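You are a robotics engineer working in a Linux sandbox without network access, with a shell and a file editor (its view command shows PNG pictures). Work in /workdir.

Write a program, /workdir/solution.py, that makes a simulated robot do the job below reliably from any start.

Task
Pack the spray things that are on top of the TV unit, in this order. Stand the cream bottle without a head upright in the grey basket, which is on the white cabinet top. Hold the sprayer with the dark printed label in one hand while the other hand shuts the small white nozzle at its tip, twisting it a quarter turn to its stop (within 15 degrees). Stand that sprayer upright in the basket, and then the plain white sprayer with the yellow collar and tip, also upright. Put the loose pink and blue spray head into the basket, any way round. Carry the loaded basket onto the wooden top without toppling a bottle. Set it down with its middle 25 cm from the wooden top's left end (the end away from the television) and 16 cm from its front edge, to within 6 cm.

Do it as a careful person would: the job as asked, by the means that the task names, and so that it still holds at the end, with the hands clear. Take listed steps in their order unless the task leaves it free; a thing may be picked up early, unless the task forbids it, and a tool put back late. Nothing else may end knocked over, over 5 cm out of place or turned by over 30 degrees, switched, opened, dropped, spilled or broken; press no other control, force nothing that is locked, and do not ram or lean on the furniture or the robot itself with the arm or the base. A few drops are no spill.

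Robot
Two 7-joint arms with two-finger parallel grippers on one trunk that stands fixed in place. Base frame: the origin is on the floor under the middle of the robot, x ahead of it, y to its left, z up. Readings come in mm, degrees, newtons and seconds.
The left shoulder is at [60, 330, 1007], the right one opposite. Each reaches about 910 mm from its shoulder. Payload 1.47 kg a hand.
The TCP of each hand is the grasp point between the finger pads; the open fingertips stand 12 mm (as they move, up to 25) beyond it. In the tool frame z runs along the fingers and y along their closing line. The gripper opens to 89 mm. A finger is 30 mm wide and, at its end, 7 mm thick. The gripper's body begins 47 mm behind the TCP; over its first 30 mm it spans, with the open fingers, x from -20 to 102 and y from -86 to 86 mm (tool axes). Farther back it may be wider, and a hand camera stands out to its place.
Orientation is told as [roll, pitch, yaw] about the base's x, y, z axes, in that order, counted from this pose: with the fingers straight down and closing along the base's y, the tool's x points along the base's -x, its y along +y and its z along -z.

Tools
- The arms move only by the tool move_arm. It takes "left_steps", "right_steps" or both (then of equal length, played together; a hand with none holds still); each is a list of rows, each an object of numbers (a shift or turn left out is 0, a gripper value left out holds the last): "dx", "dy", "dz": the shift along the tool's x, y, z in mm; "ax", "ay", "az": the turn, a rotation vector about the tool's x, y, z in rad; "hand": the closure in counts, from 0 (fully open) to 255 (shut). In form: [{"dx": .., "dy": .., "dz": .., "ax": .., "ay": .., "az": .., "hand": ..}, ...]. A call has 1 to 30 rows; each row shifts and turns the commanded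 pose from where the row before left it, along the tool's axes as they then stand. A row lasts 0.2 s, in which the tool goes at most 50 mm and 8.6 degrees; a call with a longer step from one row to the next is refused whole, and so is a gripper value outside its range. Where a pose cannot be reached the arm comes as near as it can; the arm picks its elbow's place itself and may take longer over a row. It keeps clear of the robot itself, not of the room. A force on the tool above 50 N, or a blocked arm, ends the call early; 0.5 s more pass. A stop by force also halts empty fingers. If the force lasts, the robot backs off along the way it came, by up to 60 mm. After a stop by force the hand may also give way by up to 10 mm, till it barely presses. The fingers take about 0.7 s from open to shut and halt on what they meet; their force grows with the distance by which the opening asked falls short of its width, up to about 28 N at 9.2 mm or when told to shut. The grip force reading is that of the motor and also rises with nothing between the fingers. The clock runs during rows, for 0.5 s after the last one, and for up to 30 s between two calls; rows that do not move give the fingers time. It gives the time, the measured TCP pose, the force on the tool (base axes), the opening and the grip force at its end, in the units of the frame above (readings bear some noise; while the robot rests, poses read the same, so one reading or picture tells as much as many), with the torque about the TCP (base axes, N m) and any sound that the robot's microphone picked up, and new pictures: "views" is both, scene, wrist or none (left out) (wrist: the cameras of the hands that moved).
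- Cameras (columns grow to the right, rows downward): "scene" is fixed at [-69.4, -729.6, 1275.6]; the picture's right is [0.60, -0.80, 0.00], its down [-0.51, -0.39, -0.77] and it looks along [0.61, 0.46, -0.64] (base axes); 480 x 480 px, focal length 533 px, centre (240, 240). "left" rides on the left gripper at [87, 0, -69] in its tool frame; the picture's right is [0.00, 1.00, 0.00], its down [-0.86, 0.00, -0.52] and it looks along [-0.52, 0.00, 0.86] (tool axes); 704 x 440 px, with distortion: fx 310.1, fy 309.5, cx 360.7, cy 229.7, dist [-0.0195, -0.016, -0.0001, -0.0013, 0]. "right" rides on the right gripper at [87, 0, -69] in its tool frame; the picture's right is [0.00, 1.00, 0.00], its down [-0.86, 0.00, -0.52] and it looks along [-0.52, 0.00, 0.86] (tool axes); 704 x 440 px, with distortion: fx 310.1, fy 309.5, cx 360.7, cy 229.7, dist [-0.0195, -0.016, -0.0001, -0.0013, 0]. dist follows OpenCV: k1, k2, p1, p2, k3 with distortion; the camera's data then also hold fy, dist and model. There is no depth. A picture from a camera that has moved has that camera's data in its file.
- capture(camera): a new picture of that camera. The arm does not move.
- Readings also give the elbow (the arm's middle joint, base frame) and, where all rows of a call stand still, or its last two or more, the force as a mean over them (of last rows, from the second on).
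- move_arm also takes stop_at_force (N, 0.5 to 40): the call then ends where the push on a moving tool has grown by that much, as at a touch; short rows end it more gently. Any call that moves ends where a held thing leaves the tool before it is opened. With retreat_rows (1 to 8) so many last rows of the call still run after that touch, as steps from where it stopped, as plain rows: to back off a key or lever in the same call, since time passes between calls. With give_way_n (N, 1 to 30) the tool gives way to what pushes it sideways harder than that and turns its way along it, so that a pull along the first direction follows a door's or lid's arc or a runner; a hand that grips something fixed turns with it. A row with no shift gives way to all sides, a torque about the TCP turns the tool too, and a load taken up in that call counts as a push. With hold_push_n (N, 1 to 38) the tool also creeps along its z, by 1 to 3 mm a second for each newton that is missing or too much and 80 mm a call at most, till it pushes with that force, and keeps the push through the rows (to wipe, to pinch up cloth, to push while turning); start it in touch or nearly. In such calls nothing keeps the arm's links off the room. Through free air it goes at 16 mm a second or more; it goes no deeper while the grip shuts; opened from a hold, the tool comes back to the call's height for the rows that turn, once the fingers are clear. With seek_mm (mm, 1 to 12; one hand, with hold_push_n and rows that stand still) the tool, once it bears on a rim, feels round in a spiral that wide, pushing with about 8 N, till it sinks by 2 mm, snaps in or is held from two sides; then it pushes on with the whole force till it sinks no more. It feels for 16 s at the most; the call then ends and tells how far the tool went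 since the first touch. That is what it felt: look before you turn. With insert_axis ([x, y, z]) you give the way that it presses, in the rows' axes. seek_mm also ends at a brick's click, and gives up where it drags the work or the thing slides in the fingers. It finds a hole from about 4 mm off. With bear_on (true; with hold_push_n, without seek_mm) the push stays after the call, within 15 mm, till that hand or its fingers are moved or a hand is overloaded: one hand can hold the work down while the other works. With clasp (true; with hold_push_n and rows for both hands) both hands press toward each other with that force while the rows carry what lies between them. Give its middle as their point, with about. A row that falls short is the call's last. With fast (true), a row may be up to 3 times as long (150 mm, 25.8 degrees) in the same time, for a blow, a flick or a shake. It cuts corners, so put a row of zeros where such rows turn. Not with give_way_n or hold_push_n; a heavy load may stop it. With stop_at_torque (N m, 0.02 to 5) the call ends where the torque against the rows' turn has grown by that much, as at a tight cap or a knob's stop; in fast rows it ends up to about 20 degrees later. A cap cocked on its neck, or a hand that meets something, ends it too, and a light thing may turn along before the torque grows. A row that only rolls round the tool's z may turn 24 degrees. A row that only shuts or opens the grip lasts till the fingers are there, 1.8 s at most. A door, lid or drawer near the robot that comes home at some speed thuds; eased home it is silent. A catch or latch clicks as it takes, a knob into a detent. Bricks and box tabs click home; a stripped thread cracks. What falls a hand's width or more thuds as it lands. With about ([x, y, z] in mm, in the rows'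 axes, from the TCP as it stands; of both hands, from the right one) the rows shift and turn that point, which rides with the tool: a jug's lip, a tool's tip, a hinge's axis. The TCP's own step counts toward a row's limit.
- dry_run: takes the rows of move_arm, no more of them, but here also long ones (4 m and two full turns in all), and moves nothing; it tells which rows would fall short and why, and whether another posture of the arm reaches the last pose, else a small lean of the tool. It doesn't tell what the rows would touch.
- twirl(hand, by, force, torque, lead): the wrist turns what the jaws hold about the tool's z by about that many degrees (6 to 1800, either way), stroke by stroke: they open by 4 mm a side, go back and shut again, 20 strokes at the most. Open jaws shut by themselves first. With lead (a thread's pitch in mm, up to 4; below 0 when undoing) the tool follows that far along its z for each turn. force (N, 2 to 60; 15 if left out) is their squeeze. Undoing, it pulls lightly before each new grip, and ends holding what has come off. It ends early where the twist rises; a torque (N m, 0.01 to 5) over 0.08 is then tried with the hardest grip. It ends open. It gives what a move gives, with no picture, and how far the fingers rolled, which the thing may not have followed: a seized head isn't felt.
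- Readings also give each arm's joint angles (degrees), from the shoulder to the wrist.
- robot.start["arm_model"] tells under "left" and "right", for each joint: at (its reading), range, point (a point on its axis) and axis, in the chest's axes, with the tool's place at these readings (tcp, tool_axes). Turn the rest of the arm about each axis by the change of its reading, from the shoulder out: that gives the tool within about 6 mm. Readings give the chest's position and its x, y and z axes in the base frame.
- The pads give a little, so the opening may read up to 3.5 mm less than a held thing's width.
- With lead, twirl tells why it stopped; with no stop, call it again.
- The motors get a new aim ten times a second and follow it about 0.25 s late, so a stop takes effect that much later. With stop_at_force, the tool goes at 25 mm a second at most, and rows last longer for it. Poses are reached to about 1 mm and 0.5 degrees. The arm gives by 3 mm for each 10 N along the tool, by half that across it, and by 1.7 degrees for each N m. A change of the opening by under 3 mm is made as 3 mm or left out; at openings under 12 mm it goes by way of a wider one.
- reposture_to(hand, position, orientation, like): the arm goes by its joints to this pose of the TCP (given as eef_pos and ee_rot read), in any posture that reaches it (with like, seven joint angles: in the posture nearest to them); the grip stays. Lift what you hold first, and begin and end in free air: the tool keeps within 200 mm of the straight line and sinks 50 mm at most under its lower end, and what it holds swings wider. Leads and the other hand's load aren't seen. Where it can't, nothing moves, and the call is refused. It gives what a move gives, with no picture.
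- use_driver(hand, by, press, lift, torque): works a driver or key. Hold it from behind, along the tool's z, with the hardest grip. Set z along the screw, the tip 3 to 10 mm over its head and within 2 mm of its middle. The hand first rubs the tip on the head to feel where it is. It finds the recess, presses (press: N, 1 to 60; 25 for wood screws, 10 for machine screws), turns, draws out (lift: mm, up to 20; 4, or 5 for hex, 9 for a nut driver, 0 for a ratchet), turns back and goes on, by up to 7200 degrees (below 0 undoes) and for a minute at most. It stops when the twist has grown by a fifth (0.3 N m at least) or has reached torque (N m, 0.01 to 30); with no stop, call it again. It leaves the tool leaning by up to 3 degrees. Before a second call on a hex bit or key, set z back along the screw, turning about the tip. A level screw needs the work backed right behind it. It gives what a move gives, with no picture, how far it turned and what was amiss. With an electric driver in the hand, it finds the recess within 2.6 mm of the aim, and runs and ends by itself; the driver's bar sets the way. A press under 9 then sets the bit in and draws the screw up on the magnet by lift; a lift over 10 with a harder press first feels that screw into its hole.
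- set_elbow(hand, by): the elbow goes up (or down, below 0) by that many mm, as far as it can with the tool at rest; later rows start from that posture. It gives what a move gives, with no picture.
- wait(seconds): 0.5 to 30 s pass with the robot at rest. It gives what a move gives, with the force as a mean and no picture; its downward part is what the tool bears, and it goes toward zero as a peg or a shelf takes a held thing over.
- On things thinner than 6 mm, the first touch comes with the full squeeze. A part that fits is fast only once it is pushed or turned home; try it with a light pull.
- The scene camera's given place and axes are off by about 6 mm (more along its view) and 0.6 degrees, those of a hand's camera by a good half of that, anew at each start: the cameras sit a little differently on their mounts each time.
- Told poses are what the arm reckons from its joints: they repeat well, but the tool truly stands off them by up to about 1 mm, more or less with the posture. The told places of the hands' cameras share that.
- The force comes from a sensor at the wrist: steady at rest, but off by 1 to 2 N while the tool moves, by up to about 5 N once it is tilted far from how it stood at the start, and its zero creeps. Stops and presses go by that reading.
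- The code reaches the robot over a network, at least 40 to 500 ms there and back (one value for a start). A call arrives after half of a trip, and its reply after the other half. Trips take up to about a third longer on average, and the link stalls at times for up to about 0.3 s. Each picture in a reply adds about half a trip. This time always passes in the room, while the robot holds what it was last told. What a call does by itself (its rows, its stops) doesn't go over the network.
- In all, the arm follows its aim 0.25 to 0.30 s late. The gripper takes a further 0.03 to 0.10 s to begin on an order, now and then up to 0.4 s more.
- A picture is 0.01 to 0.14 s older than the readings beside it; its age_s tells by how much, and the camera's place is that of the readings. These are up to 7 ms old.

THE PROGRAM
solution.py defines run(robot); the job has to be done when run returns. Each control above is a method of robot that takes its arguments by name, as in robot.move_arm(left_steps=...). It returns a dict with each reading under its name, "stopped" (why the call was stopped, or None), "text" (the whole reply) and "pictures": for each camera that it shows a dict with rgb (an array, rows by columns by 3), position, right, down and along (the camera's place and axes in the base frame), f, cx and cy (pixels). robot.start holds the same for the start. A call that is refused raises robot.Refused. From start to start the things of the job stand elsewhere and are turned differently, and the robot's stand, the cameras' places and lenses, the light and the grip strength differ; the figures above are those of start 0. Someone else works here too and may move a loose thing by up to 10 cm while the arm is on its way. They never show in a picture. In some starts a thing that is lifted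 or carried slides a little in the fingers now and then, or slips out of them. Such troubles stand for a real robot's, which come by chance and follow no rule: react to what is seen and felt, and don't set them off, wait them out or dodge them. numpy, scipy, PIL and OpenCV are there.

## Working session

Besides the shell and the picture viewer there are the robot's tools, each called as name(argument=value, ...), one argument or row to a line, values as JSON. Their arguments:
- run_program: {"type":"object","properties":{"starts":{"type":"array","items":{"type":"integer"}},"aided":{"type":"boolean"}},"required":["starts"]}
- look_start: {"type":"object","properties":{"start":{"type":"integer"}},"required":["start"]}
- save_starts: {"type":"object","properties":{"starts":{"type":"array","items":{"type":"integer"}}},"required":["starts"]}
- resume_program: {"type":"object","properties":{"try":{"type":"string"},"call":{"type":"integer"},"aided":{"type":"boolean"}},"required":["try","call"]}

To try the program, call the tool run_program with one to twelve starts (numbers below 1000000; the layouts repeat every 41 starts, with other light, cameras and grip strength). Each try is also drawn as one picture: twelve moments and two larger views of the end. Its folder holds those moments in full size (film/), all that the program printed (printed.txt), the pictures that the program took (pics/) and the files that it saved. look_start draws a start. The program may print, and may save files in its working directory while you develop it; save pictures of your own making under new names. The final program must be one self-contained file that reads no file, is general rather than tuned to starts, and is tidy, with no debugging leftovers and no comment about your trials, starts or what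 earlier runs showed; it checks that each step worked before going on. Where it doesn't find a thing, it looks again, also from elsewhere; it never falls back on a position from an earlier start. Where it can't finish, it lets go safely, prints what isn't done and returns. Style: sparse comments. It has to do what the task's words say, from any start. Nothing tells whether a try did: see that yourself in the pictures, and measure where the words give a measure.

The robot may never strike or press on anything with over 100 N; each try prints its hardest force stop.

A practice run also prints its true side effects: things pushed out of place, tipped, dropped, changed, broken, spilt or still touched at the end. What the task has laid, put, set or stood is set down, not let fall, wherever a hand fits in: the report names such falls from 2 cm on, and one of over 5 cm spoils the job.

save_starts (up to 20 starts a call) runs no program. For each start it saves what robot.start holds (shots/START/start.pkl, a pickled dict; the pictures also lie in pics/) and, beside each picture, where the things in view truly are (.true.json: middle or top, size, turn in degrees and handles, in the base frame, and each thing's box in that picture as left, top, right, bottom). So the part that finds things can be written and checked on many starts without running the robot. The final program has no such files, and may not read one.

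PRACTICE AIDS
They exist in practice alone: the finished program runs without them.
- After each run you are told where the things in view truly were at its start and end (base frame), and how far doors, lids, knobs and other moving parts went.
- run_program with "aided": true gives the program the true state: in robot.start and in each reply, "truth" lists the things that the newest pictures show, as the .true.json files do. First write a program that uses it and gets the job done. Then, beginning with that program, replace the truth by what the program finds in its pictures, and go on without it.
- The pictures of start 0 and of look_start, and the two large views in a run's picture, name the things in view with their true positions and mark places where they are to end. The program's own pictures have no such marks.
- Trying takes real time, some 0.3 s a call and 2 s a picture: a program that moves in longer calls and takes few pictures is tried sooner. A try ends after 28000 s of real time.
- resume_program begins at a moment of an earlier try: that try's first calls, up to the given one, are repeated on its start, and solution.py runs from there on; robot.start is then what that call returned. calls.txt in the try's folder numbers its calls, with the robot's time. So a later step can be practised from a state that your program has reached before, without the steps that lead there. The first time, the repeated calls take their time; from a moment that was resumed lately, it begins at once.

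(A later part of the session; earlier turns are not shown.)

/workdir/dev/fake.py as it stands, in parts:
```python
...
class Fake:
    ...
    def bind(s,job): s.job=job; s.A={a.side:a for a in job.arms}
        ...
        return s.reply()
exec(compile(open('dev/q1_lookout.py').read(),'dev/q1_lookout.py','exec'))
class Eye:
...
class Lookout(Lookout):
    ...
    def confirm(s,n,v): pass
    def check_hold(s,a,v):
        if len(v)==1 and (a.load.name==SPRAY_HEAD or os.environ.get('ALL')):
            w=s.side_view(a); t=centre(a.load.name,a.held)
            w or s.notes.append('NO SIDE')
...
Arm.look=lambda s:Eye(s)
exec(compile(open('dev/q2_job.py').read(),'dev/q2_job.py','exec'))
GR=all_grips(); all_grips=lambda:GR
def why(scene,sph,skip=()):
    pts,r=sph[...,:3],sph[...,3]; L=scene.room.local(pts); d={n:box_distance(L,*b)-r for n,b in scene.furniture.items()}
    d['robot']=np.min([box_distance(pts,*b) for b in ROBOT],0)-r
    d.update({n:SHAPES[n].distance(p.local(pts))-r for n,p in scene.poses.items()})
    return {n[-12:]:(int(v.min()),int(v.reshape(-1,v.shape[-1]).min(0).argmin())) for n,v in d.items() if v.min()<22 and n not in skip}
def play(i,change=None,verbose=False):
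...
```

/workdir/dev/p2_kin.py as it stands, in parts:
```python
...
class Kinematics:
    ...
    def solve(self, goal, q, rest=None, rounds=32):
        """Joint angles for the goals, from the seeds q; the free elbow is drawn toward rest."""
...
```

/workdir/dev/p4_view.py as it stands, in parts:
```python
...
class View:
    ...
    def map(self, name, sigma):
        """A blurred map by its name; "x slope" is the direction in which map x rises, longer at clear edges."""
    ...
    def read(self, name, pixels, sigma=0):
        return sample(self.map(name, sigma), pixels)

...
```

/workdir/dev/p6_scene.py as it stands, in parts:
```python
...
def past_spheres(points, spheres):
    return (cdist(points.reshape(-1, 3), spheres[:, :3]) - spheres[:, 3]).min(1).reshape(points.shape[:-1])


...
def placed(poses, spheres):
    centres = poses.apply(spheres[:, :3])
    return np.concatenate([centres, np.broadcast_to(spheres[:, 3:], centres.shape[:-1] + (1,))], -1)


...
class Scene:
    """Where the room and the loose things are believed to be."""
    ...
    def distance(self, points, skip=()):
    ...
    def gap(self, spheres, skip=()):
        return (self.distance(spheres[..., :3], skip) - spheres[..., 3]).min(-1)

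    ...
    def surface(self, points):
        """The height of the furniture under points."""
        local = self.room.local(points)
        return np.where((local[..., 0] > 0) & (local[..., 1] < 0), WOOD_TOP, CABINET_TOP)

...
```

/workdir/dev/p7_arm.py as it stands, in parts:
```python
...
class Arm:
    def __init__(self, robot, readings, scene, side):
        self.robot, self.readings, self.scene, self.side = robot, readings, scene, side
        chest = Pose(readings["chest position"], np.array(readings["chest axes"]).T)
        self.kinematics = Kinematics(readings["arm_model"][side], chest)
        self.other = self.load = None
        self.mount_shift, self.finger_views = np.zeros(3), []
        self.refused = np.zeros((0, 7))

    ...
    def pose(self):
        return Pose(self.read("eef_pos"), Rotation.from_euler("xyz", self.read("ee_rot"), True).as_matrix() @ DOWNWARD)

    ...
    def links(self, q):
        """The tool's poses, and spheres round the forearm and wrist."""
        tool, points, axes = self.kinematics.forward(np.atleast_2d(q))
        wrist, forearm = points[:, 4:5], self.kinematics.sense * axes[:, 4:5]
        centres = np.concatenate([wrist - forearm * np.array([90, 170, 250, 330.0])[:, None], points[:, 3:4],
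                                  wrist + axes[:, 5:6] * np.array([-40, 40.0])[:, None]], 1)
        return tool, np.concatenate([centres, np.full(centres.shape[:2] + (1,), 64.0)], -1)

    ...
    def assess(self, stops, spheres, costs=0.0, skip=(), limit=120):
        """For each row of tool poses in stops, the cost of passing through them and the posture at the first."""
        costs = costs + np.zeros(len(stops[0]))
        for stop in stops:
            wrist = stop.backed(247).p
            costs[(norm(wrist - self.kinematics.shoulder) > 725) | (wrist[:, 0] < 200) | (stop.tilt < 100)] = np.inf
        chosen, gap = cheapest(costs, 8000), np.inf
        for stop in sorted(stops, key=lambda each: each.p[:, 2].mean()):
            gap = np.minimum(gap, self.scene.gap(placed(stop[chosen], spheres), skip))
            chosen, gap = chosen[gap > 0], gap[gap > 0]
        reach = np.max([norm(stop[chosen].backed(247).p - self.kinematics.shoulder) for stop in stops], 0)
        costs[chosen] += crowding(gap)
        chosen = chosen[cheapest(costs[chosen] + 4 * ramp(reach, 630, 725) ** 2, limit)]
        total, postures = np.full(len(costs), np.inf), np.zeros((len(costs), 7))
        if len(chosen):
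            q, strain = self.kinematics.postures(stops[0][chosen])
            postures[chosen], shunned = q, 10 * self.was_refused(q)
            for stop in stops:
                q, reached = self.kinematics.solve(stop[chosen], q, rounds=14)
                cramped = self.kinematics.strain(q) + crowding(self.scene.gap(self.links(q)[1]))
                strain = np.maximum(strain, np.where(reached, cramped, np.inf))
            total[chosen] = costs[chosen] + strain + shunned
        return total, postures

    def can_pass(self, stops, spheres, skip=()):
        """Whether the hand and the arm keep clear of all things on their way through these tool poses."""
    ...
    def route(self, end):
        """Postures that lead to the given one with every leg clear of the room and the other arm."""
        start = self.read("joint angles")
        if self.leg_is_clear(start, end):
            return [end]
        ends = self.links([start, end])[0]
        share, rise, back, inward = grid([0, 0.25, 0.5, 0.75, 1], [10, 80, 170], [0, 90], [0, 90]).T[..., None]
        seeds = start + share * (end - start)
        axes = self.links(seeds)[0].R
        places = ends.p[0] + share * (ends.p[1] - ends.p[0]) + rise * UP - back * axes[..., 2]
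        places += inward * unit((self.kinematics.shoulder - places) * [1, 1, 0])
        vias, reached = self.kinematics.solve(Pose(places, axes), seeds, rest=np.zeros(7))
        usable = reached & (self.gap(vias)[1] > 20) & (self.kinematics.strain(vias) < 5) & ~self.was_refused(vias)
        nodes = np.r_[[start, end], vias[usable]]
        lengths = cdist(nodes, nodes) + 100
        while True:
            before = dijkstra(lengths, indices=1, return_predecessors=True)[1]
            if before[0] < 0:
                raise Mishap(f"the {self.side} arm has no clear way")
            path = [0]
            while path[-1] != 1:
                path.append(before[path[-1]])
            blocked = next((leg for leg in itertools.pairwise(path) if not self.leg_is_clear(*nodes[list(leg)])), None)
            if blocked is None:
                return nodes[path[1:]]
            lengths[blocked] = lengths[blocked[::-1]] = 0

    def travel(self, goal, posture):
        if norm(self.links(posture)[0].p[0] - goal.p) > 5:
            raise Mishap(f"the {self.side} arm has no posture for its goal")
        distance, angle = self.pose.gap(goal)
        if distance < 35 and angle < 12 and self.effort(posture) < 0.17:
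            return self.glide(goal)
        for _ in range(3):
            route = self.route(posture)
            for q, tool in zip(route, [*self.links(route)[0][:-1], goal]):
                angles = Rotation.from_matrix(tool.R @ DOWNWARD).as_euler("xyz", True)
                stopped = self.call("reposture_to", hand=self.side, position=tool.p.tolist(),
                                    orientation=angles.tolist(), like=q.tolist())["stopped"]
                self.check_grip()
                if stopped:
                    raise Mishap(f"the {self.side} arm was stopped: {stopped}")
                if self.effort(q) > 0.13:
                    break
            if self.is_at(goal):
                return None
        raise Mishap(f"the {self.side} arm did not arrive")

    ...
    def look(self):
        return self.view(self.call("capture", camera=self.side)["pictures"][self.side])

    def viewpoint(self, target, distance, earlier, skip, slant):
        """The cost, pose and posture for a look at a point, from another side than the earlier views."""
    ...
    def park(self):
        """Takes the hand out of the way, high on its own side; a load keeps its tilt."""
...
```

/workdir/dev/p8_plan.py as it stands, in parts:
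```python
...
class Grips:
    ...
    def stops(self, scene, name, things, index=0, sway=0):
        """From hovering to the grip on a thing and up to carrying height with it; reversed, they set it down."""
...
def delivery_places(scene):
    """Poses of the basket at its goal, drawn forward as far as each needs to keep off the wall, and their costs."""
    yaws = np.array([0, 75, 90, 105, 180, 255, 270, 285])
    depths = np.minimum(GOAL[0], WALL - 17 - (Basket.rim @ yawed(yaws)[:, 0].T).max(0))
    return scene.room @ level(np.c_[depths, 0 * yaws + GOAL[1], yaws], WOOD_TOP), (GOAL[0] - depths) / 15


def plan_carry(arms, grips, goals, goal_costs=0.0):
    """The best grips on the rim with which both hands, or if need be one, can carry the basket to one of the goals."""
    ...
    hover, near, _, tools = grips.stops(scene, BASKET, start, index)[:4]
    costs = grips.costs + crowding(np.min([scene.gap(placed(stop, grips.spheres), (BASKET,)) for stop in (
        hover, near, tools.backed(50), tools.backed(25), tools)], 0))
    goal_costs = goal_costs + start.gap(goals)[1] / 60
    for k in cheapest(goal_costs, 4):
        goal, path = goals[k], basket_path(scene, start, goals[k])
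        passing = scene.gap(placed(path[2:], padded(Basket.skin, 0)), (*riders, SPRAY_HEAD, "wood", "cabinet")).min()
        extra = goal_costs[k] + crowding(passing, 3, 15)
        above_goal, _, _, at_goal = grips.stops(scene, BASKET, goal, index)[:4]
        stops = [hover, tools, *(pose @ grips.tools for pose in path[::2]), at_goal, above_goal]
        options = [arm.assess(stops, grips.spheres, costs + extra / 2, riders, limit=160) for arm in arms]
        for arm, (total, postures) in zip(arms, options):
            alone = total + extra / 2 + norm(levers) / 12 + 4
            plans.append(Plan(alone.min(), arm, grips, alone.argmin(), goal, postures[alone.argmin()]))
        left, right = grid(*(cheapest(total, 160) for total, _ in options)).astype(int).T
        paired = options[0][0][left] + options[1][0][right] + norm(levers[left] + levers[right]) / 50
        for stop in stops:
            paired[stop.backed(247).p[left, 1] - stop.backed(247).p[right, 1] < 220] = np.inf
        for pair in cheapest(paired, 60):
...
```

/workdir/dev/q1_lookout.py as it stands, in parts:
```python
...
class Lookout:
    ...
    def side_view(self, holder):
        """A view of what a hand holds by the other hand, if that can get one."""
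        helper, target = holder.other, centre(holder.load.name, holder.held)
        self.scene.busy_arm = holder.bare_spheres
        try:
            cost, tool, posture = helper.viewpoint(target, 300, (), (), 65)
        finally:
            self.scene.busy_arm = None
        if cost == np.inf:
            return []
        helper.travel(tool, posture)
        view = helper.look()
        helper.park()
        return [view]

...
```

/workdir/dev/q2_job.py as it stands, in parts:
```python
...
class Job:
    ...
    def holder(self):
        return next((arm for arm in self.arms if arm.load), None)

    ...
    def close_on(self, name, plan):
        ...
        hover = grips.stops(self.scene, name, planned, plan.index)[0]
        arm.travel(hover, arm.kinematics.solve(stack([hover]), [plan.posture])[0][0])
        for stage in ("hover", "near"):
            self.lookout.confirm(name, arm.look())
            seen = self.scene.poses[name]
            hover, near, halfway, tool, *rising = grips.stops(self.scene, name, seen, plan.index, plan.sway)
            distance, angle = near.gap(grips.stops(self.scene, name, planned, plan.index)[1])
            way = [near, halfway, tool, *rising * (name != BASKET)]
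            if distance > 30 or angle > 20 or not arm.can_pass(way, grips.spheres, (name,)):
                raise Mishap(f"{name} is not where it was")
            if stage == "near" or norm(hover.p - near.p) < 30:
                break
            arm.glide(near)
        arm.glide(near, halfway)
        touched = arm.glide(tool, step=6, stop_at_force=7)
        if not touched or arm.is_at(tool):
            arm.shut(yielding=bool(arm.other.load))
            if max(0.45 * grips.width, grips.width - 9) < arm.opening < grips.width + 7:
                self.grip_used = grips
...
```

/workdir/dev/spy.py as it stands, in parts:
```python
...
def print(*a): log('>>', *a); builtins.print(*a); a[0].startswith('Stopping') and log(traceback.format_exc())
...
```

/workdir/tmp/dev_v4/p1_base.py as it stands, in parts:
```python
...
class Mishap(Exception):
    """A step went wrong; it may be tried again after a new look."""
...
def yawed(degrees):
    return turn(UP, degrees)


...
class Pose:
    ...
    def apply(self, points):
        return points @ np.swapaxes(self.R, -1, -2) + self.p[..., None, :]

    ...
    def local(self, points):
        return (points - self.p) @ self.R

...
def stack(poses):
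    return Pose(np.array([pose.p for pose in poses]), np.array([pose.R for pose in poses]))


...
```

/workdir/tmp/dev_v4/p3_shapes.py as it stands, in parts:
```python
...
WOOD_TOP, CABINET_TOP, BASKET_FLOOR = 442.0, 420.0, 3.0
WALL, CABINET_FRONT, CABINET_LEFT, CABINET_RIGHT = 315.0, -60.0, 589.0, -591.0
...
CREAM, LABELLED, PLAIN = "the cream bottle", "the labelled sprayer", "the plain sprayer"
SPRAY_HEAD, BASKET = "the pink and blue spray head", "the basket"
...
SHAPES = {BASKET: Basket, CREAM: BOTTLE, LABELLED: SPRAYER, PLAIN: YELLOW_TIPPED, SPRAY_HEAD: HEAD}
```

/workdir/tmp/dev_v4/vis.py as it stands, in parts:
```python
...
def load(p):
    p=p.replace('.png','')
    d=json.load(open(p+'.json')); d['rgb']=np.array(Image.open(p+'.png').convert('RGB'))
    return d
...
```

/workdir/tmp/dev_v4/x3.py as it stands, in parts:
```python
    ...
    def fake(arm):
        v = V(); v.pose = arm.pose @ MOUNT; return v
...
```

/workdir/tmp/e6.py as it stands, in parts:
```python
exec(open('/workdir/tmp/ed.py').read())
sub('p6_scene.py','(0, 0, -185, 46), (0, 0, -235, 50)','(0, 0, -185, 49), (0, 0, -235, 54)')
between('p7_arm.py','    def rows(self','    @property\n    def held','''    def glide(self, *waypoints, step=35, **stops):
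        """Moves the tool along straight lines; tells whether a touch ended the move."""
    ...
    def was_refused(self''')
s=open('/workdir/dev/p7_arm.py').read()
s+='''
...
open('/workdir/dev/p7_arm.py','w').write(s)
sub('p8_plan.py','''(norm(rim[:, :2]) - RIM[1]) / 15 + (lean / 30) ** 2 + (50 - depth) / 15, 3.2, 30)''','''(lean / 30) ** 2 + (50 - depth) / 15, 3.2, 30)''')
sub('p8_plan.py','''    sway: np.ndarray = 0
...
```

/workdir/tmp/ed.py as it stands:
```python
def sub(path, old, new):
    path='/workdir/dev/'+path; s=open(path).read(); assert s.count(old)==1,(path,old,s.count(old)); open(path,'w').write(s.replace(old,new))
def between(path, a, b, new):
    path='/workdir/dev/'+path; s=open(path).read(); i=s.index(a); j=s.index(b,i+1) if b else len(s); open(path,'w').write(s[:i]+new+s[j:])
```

```bash
cd /workdir; cat dev/p2_kin.py
```

```text
# ---------------------------------------------------------------- kinematics

def spin(R):
    """Rotation vectors of turns by less than half a circle."""
    skew = (R - np.swapaxes(R, -1, -2))[..., [2, 0, 1], [1, 2, 0]]
    return unit(skew) * np.arctan2(norm(skew), np.trace(R, axis1=-2, axis2=-1) - 1)[..., None]


class Kinematics:
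    def __init__(self, model, chest):
        self.zero = np.array(model["at"])
        self.low, self.high = np.array(model["range"]).T
        self.points = chest.apply(np.array(model["point"]))
        self.axes = unit(model["axis"]) @ chest.R.T
        self.tool = chest @ Pose(model["tcp"], Rotation.from_matrix(np.array(model["tool_axes"]).T).as_matrix())
        self.cross = np.cross(np.eye(3), self.axes[:, None])
        self.shoulder = self.points[0]
        self.sense = np.sign(self.axes[0, 2])

    def forward(self, q):
        """The tool's poses and the joints' points and axes for rows of joint angles."""
        angle = np.radians(q - self.zero)[..., None, None]
        turns = np.eye(3) + np.sin(angle) * self.cross + (1 - np.cos(angle)) * (self.cross @ self.cross)
        R, shift = np.eye(3)[None], np.zeros((len(q), 3))
        points, axes = np.empty((len(q), 7, 3)), np.empty((len(q), 7, 3))
        for i in range(7):
            points[:, i], axes[:, i] = R @ self.points[i] + shift, R @ self.axes[i]
            R = R @ turns[:, i]
            shift = points[:, i] - R @ self.points[i]
        return Pose(R @ self.tool.p + shift, R @ self.tool.R), points, axes

    def solve(self, goal, q, rest=None, rounds=32):
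        """Joint angles for the goals, from the seeds q; the free elbow is drawn toward rest."""
        q = np.array(q, float)
        pull = np.array([0.0, 0.0, 1.0, 0.0, 0.6, 0.0, 0.0])
        for k in range(rounds):
            tool, points, axes = self.forward(q)
            error = np.c_[(goal.p - tool.p) / 300, spin(goal.R @ tool.inverse.R)]
            J = np.concatenate([np.cross(axes, tool.p[:, None] - points) / 300, axes], 2)
            drift = np.zeros_like(q)
            if rest is not None and k < rounds - 8:
                cramp = np.maximum(self.low + 25 - q, 0) - np.maximum(q - self.high + 25, 0)
                drift = np.radians(0.25 * pull * (rest - q) + 0.5 * cramp)
            residue = error - np.einsum("nij,ni->nj", J, drift)
            damped = np.swapaxes(J, 1, 2) @ J + 4e-4 * np.eye(6)
            step = drift + (J @ np.linalg.solve(damped, residue[..., None]))[..., 0]
            step *= np.minimum(1, 0.35 / (np.abs(step).max(1, keepdims=True) + 1e-9))
            if rest is None and np.abs(error).max() < 5e-4:
                break
            q = np.clip(q + np.degrees(step), self.low + 4, self.high - 4)
        return q, np.abs(error).max(1) < 2e-3

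    def seeds(self, goal):
        """Elbow-up postures near each goal: with a straight wrist, and with the wrist bent either way."""
        upper, fore = 298.0, 351.0
        reach = goal.backed(247).p - self.shoulder
        out, drop = norm(reach[:, :2]) - 60, -reach[:, 2]
        span = np.clip(np.hypot(out, drop), 200, upper + fore - 5)
        q = np.zeros((len(reach), 7))
        q[:, 0] = self.sense * bearing(reach)
        raised = np.arccos((upper**2 + span**2 - fore**2) / (2 * upper * span))
        q[:, 1] = 80 + np.degrees(np.arctan2(drop, out) - raised)
        q[:, 3] = 203 - np.degrees(np.arccos((upper**2 + fore**2 - span**2) / (2 * upper * fore)))
        tool, _, axes = self.forward(q)
        bend = np.cross(axes[:, 5], tool.R[..., 2])
        ahead, down, aside = (np.sum(goal.R[..., 2] * v, 1) for v in (tool.R[..., 2], bend, np.cross(axes[:, 4], bend)))
        q = np.array([q, q, q])
        q[0, :, 5] = np.degrees(np.arctan2(down, ahead))
        for seed, sign in zip(q[1:], (1, -1)):
            seed[:, 4], seed[:, 5] = np.degrees([np.arctan2(sign * aside, sign * down),
                                                 sign * np.arctan2(np.hypot(down, aside), ahead)])
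        for seed in q:
            tool, _, axes = self.forward(seed)
            seed[:, 6] = np.degrees(np.arctan2(np.sum(np.cross(tool.R[..., 0], goal.R[..., 0]) * axes[:, 6], 1),
                                               np.sum(tool.R[..., 0] * goal.R[..., 0], 1)))
        return np.clip(q.reshape(-1, 7), self.low + 10, self.high - 10)

    def strain(self, q):
        """Grows toward the joints' ends, the stretched arm and twisted postures."""
        cramp = np.maximum(30 - np.minimum(q - self.low, self.high - q), 0) / [16, 16, 16, 24, 16, 16, 16]
        stretch = np.where(q[:, 3] < 36, np.inf, np.maximum(75 - q[:, 3], 0) / 22)
        return (cramp**2).sum(1) + stretch**2 + (q[:, 2] / 80) ** 2 + (q[:, 4] / 110) ** 2

    def postures(self, goal):
        """The easiest posture for each goal, and its strain (infinite out of reach)."""
        each = np.arange(len(goal))
        q, reached = self.solve(goal[np.tile(each, 3)], self.seeds(goal), rest=np.zeros(7))
        strain = np.where(reached, self.strain(q), np.inf)
        best = strain.reshape(3, -1).argmin(0) * len(each) + each
        return q[best], strain[best]
```

```bash
cd /workdir; cat > tmp/m1.py <<'E'
import sys; sys.argv=['x']
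exec(open('/workdir/dev/fake.py').read())
obs=pickle.load(open('runs/028_start205/obs.pkl','rb'))
o=[o for o in obs if o['n']==192][0]
r=Fake(0); job=Job(r); r.bind(job); sc=job.scene
sc.room=Pose(o['room'],np.eye(3)); sc.poses={k:Pose(*v) for k,v in o['poses'].items()}; sc.unsure=set()
grips,=job.grips[BASKET]
plan=plan_carry(job.arms,grips,*delivery_places(sc))
print(plan.cost,plan.arm.side,plan.partner and plan.partner.arm.side, grips.tools.p[plan.index])
arm=plan.arm
hover,near,half,tool,*_=grips.stops(sc,BASKET,sc.poses[BASKET],plan.index)
print(hover.p)
q=arm.kinematics.solve(stack([hover]),[plan.posture])[0]
for s in (hover,near,half,tool):
    q,ok=arm.kinematics.solve(stack([s]),q)
    print(s.p,ok,q,why(sc,placed(s,grips.spheres),(BASKET,)),why(sc,arm.links(q)[1]))
E
OMP_NUM_THREADS=1 python3 tmp/m1.py
```

```text
8.484950188923182 left right [  46.5 -117.4   65.5]
[378.2 342.  695.5]
[378.2 342.  695.5] [ True] [[-24.1  24.    7.7 167.7 -20.6 -28.6  22.3]] {} {'robot': (16, 5)}
[378.2 342.  555.9] [ True] [[-17.2  62.2   3.2 149.2 -13.  -48.   14.2]] {} {'robot': (-12, 6)}
[390.  337.  520.7] [ True] [[-16.1  69.1   3.7 142.  -11.8 -47.8  14.2]] {} {'robot': (-2, 6)}
[401.9 332.1 485.5] [ True] [[-15.1  75.7   4.2 134.5 -10.9 -46.7  14.2]] {'lled sprayer': (5, 6)} {'robot': (9, 6)}
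```

```bash
cd /workdir; cat > tmp/m2.py <<'E'
exec(open('/workdir/tmp/ed.py').read())
sub('p8_plan.py','''        above_goal, _, _, at_goal = grips.stops(scene, BASKET, goal, index)[:4]
        stops = [hover, tools, *(pose @ grips.tools for pose in path[::2]), at_goal, above_goal]
''','''        above_goal, near_goal, _, at_goal = grips.stops(scene, BASKET, goal, index)[:4]
        stops = [hover, near, tools, *(pose @ grips.tools for pose in path[::2]), at_goal, near_goal, above_goal]
''')
sub('q2_job.py','''            if distance > 30 or angle > 20 or not arm.can_pass(way, grips.spheres, (name,)):
                raise Mishap(f"{name} is not where it was")
''','''            if distance > 30 or angle > 20:
                raise Mishap(f"{name} is not where it was")
            if not arm.can_pass(way, grips.spheres, (name,)):
                grips.costs[plan.index] += 1
                raise Mishap(f"the way to {name} is not clear")
''')
E
python3 tmp/m2.py && OMP_NUM_THREADS=1 python3 tmp/m1.py; cat dev/all.sh; nproc; time dev/all.sh dev/fake.py $(seq 0 39) 2>&1 | cut -c1-200
```

```text
17.27248912036146 right None [ 31.3 117.4  65.5]
[477.3  91.9 695.5]
[477.3  91.9 695.5] [ True] [[ 36.   42.7   8.8 114.9   2.6   3.6  22.3]] {} {}
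[477.3  91.9 555.9] [ True] [[ 37.   66.    7.7 101.6   1.4  -6.3  21. ]] {'lain sprayer': (21, 26)} {}
[483.8 103.  520.7] [ True] [[38.1 73.4  7.3 93.2  1.4 -5.3 21. ]] {'lain sprayer': (17, 28)} {}
[490.4 114.1 485.5] [ True] [[39.1 81.2  7.1 83.4  1.3 -3.4 21.1]] {'lain sprayer': (14, 25), 'e spray head': (17, 22)} {}
#!/bin/bash
# usage: all.sh script args... ; splits the args over two processes
export OMP_NUM_THREADS=1 OPENBLAS_NUM_THREADS=1; s=$1; shift; a=(); b=(); k=0
for x in "$@"; do if ((k++%2)); then b+=($x); else a+=($x); fi; done
python3 $s "${a[@]}" > /workdir/tmp/fa.txt 2>&1 & python3 $s "${b[@]}" > /workdir/tmp/fb.txt 2>&1; wait; cat /workdir/tmp/fa.txt /workdir/tmp/fb.txt | uniq -c | sed 's/^ *1 //'
2
Setback: the basket was in the way of the pink and blue spray head.
     15 Setback: the right arm has no clear way.
0 ['packing the pink and blue spray head', 'carrying the basket'] bas l c6.7 -37,117>-72|bas r c6.7 19,-120>-72|STOP too many tries legs 25 sim 223 cpu 30
2 ok bas r c15.0 7,117>89 legs 27 sim 207 cpu 13
4 ok bas l c5.4 162,3>105|bas r c5.4 -159,-6>105 legs 27 sim 239 cpu 12
6 ok bas l c5.6 52,-119>180|bas r c5.6 -22,117>180 legs 28 sim 241 cpu 14
8 ok bas l c5.6 -46,117>0|bas r c5.6 22,-117>0 legs 27 sim 239 cpu 13
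Setback: the basket was in the way of the pink and blue spray head.
10 ok bas l c2.4 159,-6>89|bas r c2.4 -159,-6>89|pin l c6.5|bas l c6.0 162,-3>105|bas r c6.0 -159,-6>105 legs 30 sim 292 cpu 16
12 ok bas l c3.7 -61,117>0|bas r c3.7 22,-117>0 legs 26 sim 241 cpu 16
14 ok pin l c5.6|bas l c4.6 61,-117>180|bas r c4.6 22,117>180 legs 28 sim 243 cpu 13
16 ok bas l c9.3 -46,-117>-105|bas r c9.3 159,0>-105 legs 26 sim 237 cpu 12
18 ok pin l c4.0|bas l c3.6 61,-117>180|bas r c3.6 -22,117>180 legs 28 sim 244 cpu 12
20 ok bas l c9.3 -46,-117>-105|bas r c9.3 159,0>-105 legs 28 sim 242 cpu 12
22 ok bas l c4.0 -52,117>0|bas r c4.0 22,-117>0 legs 28 sim 243 cpu 13
24 ok bas l c2.5 -159,6>-90|bas r c2.5 159,6>-90 legs 27 sim 239 cpu 12
26 ok bas l c8.9 -49,120>0|bas r c8.9 -1,-117>0 legs 28 sim 247 cpu 12
Setback: the basket was in the way of the pink and blue spray head.
28 ok bas l c1.0 68,-117>149|bas r c1.0 -22,117>149|bas l c9.3 159,0>105|bas r c9.3 -37,117>105 legs 33 sim 301 cpu 17
30 ok bas l c8.3 46,117>75|bas r c8.3 -159,-6>75 legs 27 sim 239 cpu 13
Setback: the basket was in the way of the pink and blue spray head.
32 ok bas l c5.1 22,117>97|bas r c5.1 -159,-6>97|pin r c8.6|bas l c11.6 61,120>89|bas r c11.6 -159,-6>89 legs 36 sim 333 cpu 23
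Setback: the basket was in the way of the pink and blue spray head.
34 ok bas l c8.0 -22,-119>-89|bas r c8.0 159,6>-89|bas l c9.0 -31,-117>-105|bas r c9.0 159,6>-105 legs 32 sim 306 cpu 13
36 ok bas l c2.8 -159,6>-90|bas r c2.8 159,6>-90 legs 28 sim 243 cpu 13
38 ok pin r c4.2|bas l c9.3 -46,-117>-105|bas r c9.3 159,0>-105 legs 26 sim 236 cpu 11
Setback: the basket was in the way of the pink and blue spray head.
1 ok bas l c2.2 -68,-117>-157|bas r c2.2 22,117>-157|bas l c4.2 52,-117>180|bas r c4.2 -22,117>180 legs 31 sim 296 cpu 19
3 ok bas l c4.7 61,-117>180|bas r c4.7 -7,117>180 legs 26 sim 237 cpu 11
5 ok pin r c4.1|bas l c12.7 -61,-120>-105|bas r c12.7 159,0>-105 legs 28 sim 242 cpu 11
Setback: the basket was in the way of the pink and blue spray head.
7 ok bas l c5.5 -1,-117>-109|bas r c5.5 159,6>-109|pin r c9.4|bas l c8.3 -162,-3>-75|bas r c8.3 159,6>-75 legs 35 sim 330 cpu 18
9 ok bas l c4.0 -61,117>0|bas r c4.0 22,-117>0 legs 28 sim 245 cpu 14
11 ok bas l c6.2 -64,120>0|bas r c6.2 22,-117>0 legs 27 sim 239 cpu 11
Setback: the basket was in the way of the pink and blue spray head.
13 ok bas l c1.6 -68,117>-15|bas r c1.6 14,-117>-15|bas l c4.9 -61,117>0|bas r c4.9 14,-117>0 legs 31 sim 296 cpu 17
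15 ok bas l c5.7 -49,120>0|bas r c5.7 22,-117>0 legs 27 sim 238 cpu 14
Setback: the basket was in the way of the pink and blue spray head.
17 ok bas l c1.8 68,117>-3|bas r c1.8 -22,-117>-3|bas l c3.9 -52,117>0|bas r c3.9 22,-117>0 legs 30 sim 289 cpu 17
19 ok bas l c3.8 68,-117>180|bas r c3.8 7,117>180 legs 28 sim 243 cpu 12
21 ok bas l c7.8 -68,-117>180|bas r c7.8 22,117>180|bas r c15.6 -7,117>89 legs 27 sim 248 cpu 17
23 ok pin r c6.8|bas l c4.4 -68,117>0|bas r c4.4 37,-117>0 legs 27 sim 239 cpu 13
25 ok bas l c4.5 -61,117>0|bas r c4.5 7,-117>0 legs 28 sim 245 cpu 13
27 ok bas l c4.4 162,-3>89|bas r c4.4 -159,-6>89 legs 27 sim 239 cpu 13
29 ok bas l c4.3 -61,117>0|bas r c4.3 22,-117>0 legs 27 sim 239 cpu 16
31 ok bas l c4.1 -52,117>0|bas r c4.1 14,-117>0 legs 27 sim 240 cpu 13
33 ok pin l c6.4|bas l c16.2 37,117>89|bas r c16.2 -159,-6>89|bas l c4.1 162,-3>89|bas r c4.1 -159,-6>89 legs 29 sim 290 cpu 14
35 ok bas l c5.3 -162,-3>-75|bas r c5.3 159,6>-75 legs 27 sim 239 cpu 15
37 ok bas l c5.0 -61,117>0|bas r c5.0 -1,-117>0 legs 29 sim 246 cpu 11
39 ok bas l c5.7 49,-120>180|bas r c5.7 -22,117>180 legs 26 sim 234 cpu 13
real	5m3.001s
user	9m36.134s
sys	0m14.018s
```

```bash
cd /workdir; cat > tmp/m3.py <<'E'
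import sys; sys.argv=['x']
exec(open('/workdir/dev/fake.py').read())
def v(job):
    route=Arm.route; seen=[0]
    def r(a,end):
        try: return route(a,end)
        except Mishap:
            seen[0]+=1
            if seen[0]<3:
                for q in (a.read('joint angles'),end):
                    tool,body=a.body(q); ob=a.other.body(a.other.read('joint angles'))[1][0]
                    print(a.side,tool.p,q,a.gap(q)[1],why(a.scene,body),'apart',(past_spheres(body[...,:3],ob)-body[...,3]).min(),'other',a.other.pose.p,a.other.load and a.other.load.name)
                import traceback; print([f.name for f in traceback.extract_stack()[-7:]])
            raise
    Arm.route=r
play(0,verbose=v)
E
OMP_NUM_THREADS=1 python3 tmp/m3.py | uniq -c
```

```text
      1 Setback: the basket was in the way of the pink and blue spray head.
      1 right [[ 391.4 -421.1  860. ]] [-15.3 -20.9  -0.  160.3   0.1  30.6  -0.5] [45.3] {} apart 302.6986073248615 other [581.2 245.9 817.4] the pink and blue spray head
      1 right [[349.4 123.8 827.7]] [ 65.2  32.7  -1.8 145.7  13.  -58.2 -89.4] [31.4] {} apart 31.353683096870952 other [581.2 245.9 817.4] the pink and blue spray head
      1 ['repeat', 'pack', 'set_down', 'check_hold', 'side_view', 'travel', 'r']
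      1 Setback: the right arm has no clear way.
      1 right [[ 391.4 -421.1  860. ]] [-15.3 -20.9  -0.  160.3   0.1  30.6  -0.5] [45.3] {} apart 302.6986073248615 other [581.2 245.9 817.4] the pink and blue spray head
      1 right [[349.4 123.8 827.7]] [ 65.2  32.7  -1.8 145.7  13.  -58.2 -89.4] [31.4] {} apart 31.353683096870952 other [581.2 245.9 817.4] the pink and blue spray head
      1 ['repeat', 'pack', 'set_down', 'check_hold', 'side_view', 'travel', 'r']
     14 Setback: the right arm has no clear way.
      1 0 ['packing the pink and blue spray head', 'carrying the basket'] bas l c6.7 -37,117>-72|bas r c6.7 19,-120>-72|STOP too many tries legs 25 sim 223 cpu 30
```

```bash
cd /workdir; cat > tmp/m4.py <<'E'
exec(open('/workdir/tmp/ed.py').read())
sub('p7_arm.py','''        """Postures that lead to the given one with every leg clear of the room and the other arm."""
''','''        """Postures that lead to the given one with every leg clear; if there are none, it is shunned from then on."""
''')
sub('p7_arm.py','''            if before[0] < 0:
                raise Mishap(f"the {self.side} arm has no clear way")
''','''            if before[0] < 0:
                self.shunned = np.r_[self.shunned, [end]]
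                return []
''')
sub('p7_arm.py','''                return nodes[path[1:]]
''','''                return list(nodes[path[1:]])
''')
sub('p7_arm.py','''            route = self.route(posture)
''','''            route = self.route(posture)
            if not route:
                raise Mishap(f"the {self.side} arm has no clear way")
''')
s=open('/workdir/dev/p7_arm.py').read()
s=s.replace('self.refused','self.shunned').replace('was_refused','shuns').replace('postures[chosen], shunned = q, 10 *','postures[chosen], dislike = q, 10 *').replace('costs[chosen] + strain + shunned','costs[chosen] + strain + dislike')
open('/workdir/dev/p7_arm.py','w').write(s)
between('q1_lookout.py','''        self.scene.busy_arm = holder.bare_spheres
''','''    def check_hold''','''        for _ in range(3):
            self.scene.busy_arm = holder.bare_spheres
            cost, tool, posture = helper.viewpoint(target, 300, (), (), 65)
            self.scene.busy_arm = None
            if cost < np.inf and helper.route(posture):
                helper.travel(tool, posture)
                view = helper.look()
                helper.park()
                return [view]
        return []

''')
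E
python3 tmp/m4.py && grep -n "refused\|shun" dev/p*.py dev/q*.py dev/spy*.py dev/fake.py; OMP_NUM_THREADS=1 python3 dev/fake.py 0 & OMP_NUM_THREADS=1 ALL=1 python3 dev/fake.py 0 ; wait
```

```text
dev/p7_arm.py:25:        self.shunned = np.zeros((0, 7))
dev/p7_arm.py:43:                self.shunned = np.r_[self.shunned, [arguments["like"]]]
dev/p7_arm.py:44:            raise Mishap(f"the {self.side} arm was refused a move: {refusal}") from None
dev/p7_arm.py:88:            postures[chosen], dislike = q, 10 * self.shuns(q)
dev/p7_arm.py:106:    def shuns(self, postures):
dev/p7_arm.py:107:        return (cdist(postures, self.shunned, "chebyshev") < 20).any(1)
dev/p7_arm.py:123:        """Postures that lead to the given one with every leg clear; if there are none, it is shunned from then on."""
dev/p7_arm.py:134:        usable = reached & (self.gap(vias)[1] > 20) & (self.kinematics.strain(vias) < 5) & ~self.shuns(vias)
dev/p7_arm.py:140:                self.shunned = np.r_[self.shunned, [end]]
Setback: the basket was in the way of the pink and blue spray head.
0 ok bas l c6.7 -37,117>-72|bas r c6.7 19,-120>-72|bas l c11.4 -52,117>0|bas r c11.4 16,-117>0|bas l c3.7 -61,117>0|bas r c3.7 22,-117>0 legs 36 sim 363 cpu 19
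Setback: the basket was in the way of the pink and blue spray head.
0 ok bas l c6.7 -37,117>-72|bas r c6.7 19,-120>-72|bas l c11.4 -52,117>0|bas r c11.4 16,-117>0|bas l c3.7 -61,117>0|bas r c3.7 22,-117>0 legs 42 sim 381 cpu 20
```

```bash
cd /workdir; head -30 dev/x2.py; cat dev/x3.py; cat dev/off.py
```

```text
import json, pickle
np.set_printoptions(precision=1,suppress=True,linewidth=170)
LOG=open('log.txt','w')
def log(*a): print(*a,file=LOG,flush=True)
def to_rpy(R): return [float(v) for v in Rotation.from_matrix(R@DOWNWARD).as_euler('xyz',degrees=True)]
class Bot:
    def __init__(s,robot):
        s.r=robot; s.T={}; s.upd(robot.start)
        st=robot.start
        am=st.get('arm_model') or pickle.load(open('/workdir/shots/0/start.pkl','rb'))['arm_model']
        ch=Pose(st['chest position'],np.array(st['chest axes']).T)
        s.K={h:Kinematics(am[h],ch) for h in ('left','right')}
    def upd(s,r):
        s.s=r
        for t in r.get('truth',[]): s.T[t['name']]=t
        return r
    def pose(s,h): return Pose(s.s[h+'_eef_pos'],Rotation.from_euler('xyz',s.s[h+'_ee_rot'],degrees=True).as_matrix()@DOWNWARD)
    def rows(s,h,way,step=45,turn=8,n=None):
        a=s.pose(h); out=[]
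        for w in way:
            d,g=a.gap(w); k=n or max(1,int(np.ceil(max(d/step,g/turn))))
            P=a.toward(w,np.arange(k+1)/k)
            for i in range(k):
                D=P[i].inverse@P[i+1]
                out.append(dict(zip(['dx','dy','dz','ax','ay','az'],map(float,np.r_[D.p,Rotation.from_matrix(D.R).as_rotvec()]))))
            a=w
        return out
    def rep(s,h,goal,tag):
        log(tag,h,'t',s.s['time'],'at',s.pose(h).p,'err',np.array(s.pose(h).gap(goal)),'q',s.s[h+'_joint angles'],'F',s.s[h+'_contact_force'],'M',s.s[h+'_moment'],'o',s.s[h+'_opening'],s.s['stopped'] or '')

def run(robot):
    import pickle
    job = Job(robot); look = job.lookout; scene = job.scene; rec = []
    scene.room, _ = find_room(look.first_views); rng = np.random.default_rng(int(scene.room.p[0]))
    call = Arm.call
    def spy(arm, control, **k):
        row = dict(side=arm.side, q=arm.read('joint angles'), other=arm.other.read('joint angles'), k=k, p=arm.pose.p)
        try: r = call(arm, control, **k)
        except Mishap as e:
            rec.append(dict(row, refused=str(e))); raise
        if control == 'reposture_to': rec.append(dict(row, refused=None, end=arm.read('joint angles'), stopped=r['stopped']))
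        return r
    Arm.call = spy
    class V: pass
    def fake(arm):
        v = V(); v.pose = arm.pose @ MOUNT; return v
    Arm.look = fake; views = []
    for i in range(130):
        try:
            if i % 2 == 0: target = scene.room.at([rng.uniform(20, 290), rng.uniform(-540, 380), 520]); views = []
            for a in job.arms: a.refused = np.zeros((0, 7))
            views.append(look.look_at(target, 350, views, slant=rng.choice([0, 35])))
        except Mishap as e: print(i, e)
    pickle.dump(rec, open('rec.pkl', 'wb')); print(len(rec))
import sys,os,pickle,json,time,glob
sys.path.insert(0,'/workdir/dev'); sys.path.insert(0,'/workdir/tmp'); os.chdir('/workdir')
for f in sorted(glob.glob('dev/p[0-9]_*.py')): exec(compile(open(f).read(),f,'exec'))
from vis import load,tile,ortho
from tab import truth
np.set_printoptions(precision=1,suppress=True,linewidth=170)
def start(i): return pickle.load(open(f'shots/{i}/start.pkl','rb'))
def toolpose(s,h): return Pose(s[h+'_eef_pos'],Rotation.from_euler('xyz',s[h+'_ee_rot'],degrees=True).as_matrix()@DOWNWARD)
def draw(view,pts,col=(0,255,0),im=None,s=1,gain=1.5):
    if im is None: im=cv2.resize(np.clip(view.rgb*float(gain),0,255).astype(np.uint8),None,fx=s,fy=s,interpolation=cv2.INTER_CUBIC)
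    for p in (view.project(np.asarray(pts).reshape(-1,3))+.5)*s-.5:
        if abs(p).max()<5000: cv2.circle(im,(int(round(p[0])),int(round(p[1]))),0 if s<2 else 1,col,-1)
    return im
def fingers_hidden(tool,w=89):
    return [tool.apply(np.array([[x,k*y,z] for x in(-19,20) for y,z in [(w/2-3,15+13*(1-(w/89)**2)),(w/2+12,15+13*(1-(w/89)**2)),(w/2+22,-25),(w/2+45,-50),(w/2-10,-50)]])) for k in(1,-1)]
def startviews(i):
    s=start(i); V=[]
    for h in['left','right']:
        sh=mount_error([View(s['pictures'][h])]); V.append(View(s['pictures'][h],sh,fingers_hidden(toolpose(s,h))))
    return V
```

```bash
cd /workdir; cat > dev/fuzz.py <<'E'
import sys; args=sys.argv[1:]; sys.argv=['x']; __name__='fuzz'
exec(open('/workdir/dev/fake.py').read())
C0={id(g):(g,g.costs.copy()) for f in GR.values() for g in f}
def fuzz(seed,verbose=False):
    rng=np.random.default_rng(seed)
    for g,c in C0.values(): g.costs=c.copy()
    def change(P,job,room):
        sc=Scene(); sc.room=room; sc.poses=P
        def free(n,p):
            pts=p.apply(SHAPES[n].skin); L=room.local(pts)
            if sc.distance(pts,(n,'wood','cabinet')).min()<3: return False
            if sc.surface(p.p)!=sc.surface(P[n].p): return False
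            c=room.local(p.p); r=45 if n!=BASKET else 60
            if sc.surface(p.p)==WOOD_TOP: return c[0]>r and c[1]<-r and c[1]>-560
            return c[0]>CABINET_FRONT+r and (L[L[:,2]<WOOD_TOP][:,1]>3).all() and c[1]<CABINET_LEFT-r
        def move(n,d,a):
            for _ in range(200):
                v=yawed(rng.uniform(0,360))[:,0]*rng.uniform(d/3,d); p=Pose(P[n].p+v,yawed(rng.uniform(-a,a))@P[n].R)
                if free(n,p): P[n]=p; return
        for n in list(P): move(n,7,20 if n in(LABELLED,PLAIN) else 4)
        if seed%3: move(list(P)[rng.integers(5)],100,15)
    print('seed',seed,end=' ',flush=True); sys.stdout.write('\n')
    return play(seed%40,change,verbose)
if args:
    for s in map(int,args): fuzz(s)
E
(dev/all.sh dev/fuzz.py $(seq 0 159) > tmp/fuzz1.txt 2>&1 &) ; sleep 570; grep -c " ok " tmp/fa.txt tmp/fb.txt; cat tmp/fa.txt tmp/fb.txt | grep -v " ok \|^seed\|in the way" | uniq -c | cut -c1-200
```

```text
tmp/fa.txt:0
tmp/fb.txt:0
      1 Traceback (most recent call last):
      1   File "/workdir/dev/fuzz.py", line 2, in <module>
      1     exec(open('/workdir/dev/fake.py').read())
      1     ~~~~^^^^^^^^^^^^^^^^^^^^^^^^^^^^^^^^^^^^^
      1   File "<string>", line 2, in <module>
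      1   File "<string>", line 3, in <module>
      1   File "dev/p8_plan.py", line 192, in <module>
      1     @dataclass
      1      ^^^^^^^^^
      1     return wrap(cls)
      1     return _process_class(cls, init, repr, eq, order, unsafe_hash,
      1                           frozen, match_args, kw_only, slots,
      1                           weakref_slot)
      1     and _is_type(type, cls, dataclasses, dataclasses.KW_ONLY,
      1         ~~~~~~~~^^^^^^^^^^^^^^^^^^^^^^^^^^^^^^^^^^^^^^^^^^^^^
      1                  _is_kw_only))):
      1                  ^^^^^^^^^^^^
      1     ns = sys.modules.get(cls.__module__).__dict__
      1          ^^^^^^^^^^^^^^^^^^^^^^^^^^^^^^^^^^^^^^^^
      1 AttributeError: 'NoneType' object has no attribute '__dict__'. Did you mean: '__dir__'?
      1 Traceback (most recent call last):
      1   File "/workdir/dev/fuzz.py", line 2, in <module>
      1     exec(open('/workdir/dev/fake.py').read())
      1     ~~~~^^^^^^^^^^^^^^^^^^^^^^^^^^^^^^^^^^^^^
      1   File "<string>", line 2, in <module>
      1   File "<string>", line 3, in <module>
      1   File "dev/p8_plan.py", line 192, in <module>
      1     @dataclass
      1      ^^^^^^^^^
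      1     return wrap(cls)
      1     return _process_class(cls, init, repr, eq, order, unsafe_hash,
      1                           frozen, match_args, kw_only, slots,
      1                           weakref_slot)
      1     and _is_type(type, cls, dataclasses, dataclasses.KW_ONLY,
      1         ~~~~~~~~^^^^^^^^^^^^^^^^^^^^^^^^^^^^^^^^^^^^^^^^^^^^^
      1                  _is_kw_only))):
      1                  ^^^^^^^^^^^^
      1     ns = sys.modules.get(cls.__module__).__dict__
      1          ^^^^^^^^^^^^^^^^^^^^^^^^^^^^^^^^^^^^^^^^
      1 AttributeError: 'NoneType' object has no attribute '__dict__'. Did you mean: '__dir__'?
```

```bash
cd /workdir; sleep 575; grep -c " ok " tmp/fa.txt tmp/fb.txt
```

```text
tmp/fa.txt:0
tmp/fb.txt:0
```

```bash
cd /workdir; while pgrep -f dev/fuzz.py >/dev/null; do sleep 5; done; grep -c " ok " tmp/fuzz1.txt; awk '/^seed/{s=$2; next} !/ ok / && !/in the way/ {print s": "$0}' tmp/fuzz1.txt | cut -c1-220
```

```text
0
: Traceback (most recent call last):
:   File "/workdir/dev/fuzz.py", line 2, in <module>
:     exec(open('/workdir/dev/fake.py').read())
:     ~~~~^^^^^^^^^^^^^^^^^^^^^^^^^^^^^^^^^^^^^
:   File "<string>", line 2, in <module>
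:   File "<string>", line 3, in <module>
:   File "dev/p8_plan.py", line 192, in <module>
:     @dataclass
:      ^^^^^^^^^
:     return wrap(cls)
:     return _process_class(cls, init, repr, eq, order, unsafe_hash,
:                           frozen, match_args, kw_only, slots,
:                           weakref_slot)
:     and _is_type(type, cls, dataclasses, dataclasses.KW_ONLY,
:         ~~~~~~~~^^^^^^^^^^^^^^^^^^^^^^^^^^^^^^^^^^^^^^^^^^^^^
:                  _is_kw_only))):
:                  ^^^^^^^^^^^^
:     ns = sys.modules.get(cls.__module__).__dict__
:          ^^^^^^^^^^^^^^^^^^^^^^^^^^^^^^^^^^^^^^^^
: AttributeError: 'NoneType' object has no attribute '__dict__'. Did you mean: '__dir__'?
: Traceback (most recent call last):
:   File "/workdir/dev/fuzz.py", line 2, in <module>
:     exec(open('/workdir/dev/fake.py').read())
:     ~~~~^^^^^^^^^^^^^^^^^^^^^^^^^^^^^^^^^^^^^
:   File "<string>", line 2, in <module>
:   File "<string>", line 3, in <module>
:   File "dev/p8_plan.py", line 192, in <module>
:     @dataclass
:      ^^^^^^^^^
:     return wrap(cls)
:     return _process_class(cls, init, repr, eq, order, unsafe_hash,
:                           frozen, match_args, kw_only, slots,
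:                           weakref_slot)
:     and _is_type(type, cls, dataclasses, dataclasses.KW_ONLY,
:         ~~~~~~~~^^^^^^^^^^^^^^^^^^^^^^^^^^^^^^^^^^^^^^^^^^^^^
:                  _is_kw_only))):
:                  ^^^^^^^^^^^^
:     ns = sys.modules.get(cls.__module__).__dict__
:          ^^^^^^^^^^^^^^^^^^^^^^^^^^^^^^^^^^^^^^^^
: AttributeError: 'NoneType' object has no attribute '__dict__'. Did you mean: '__dir__'?
```

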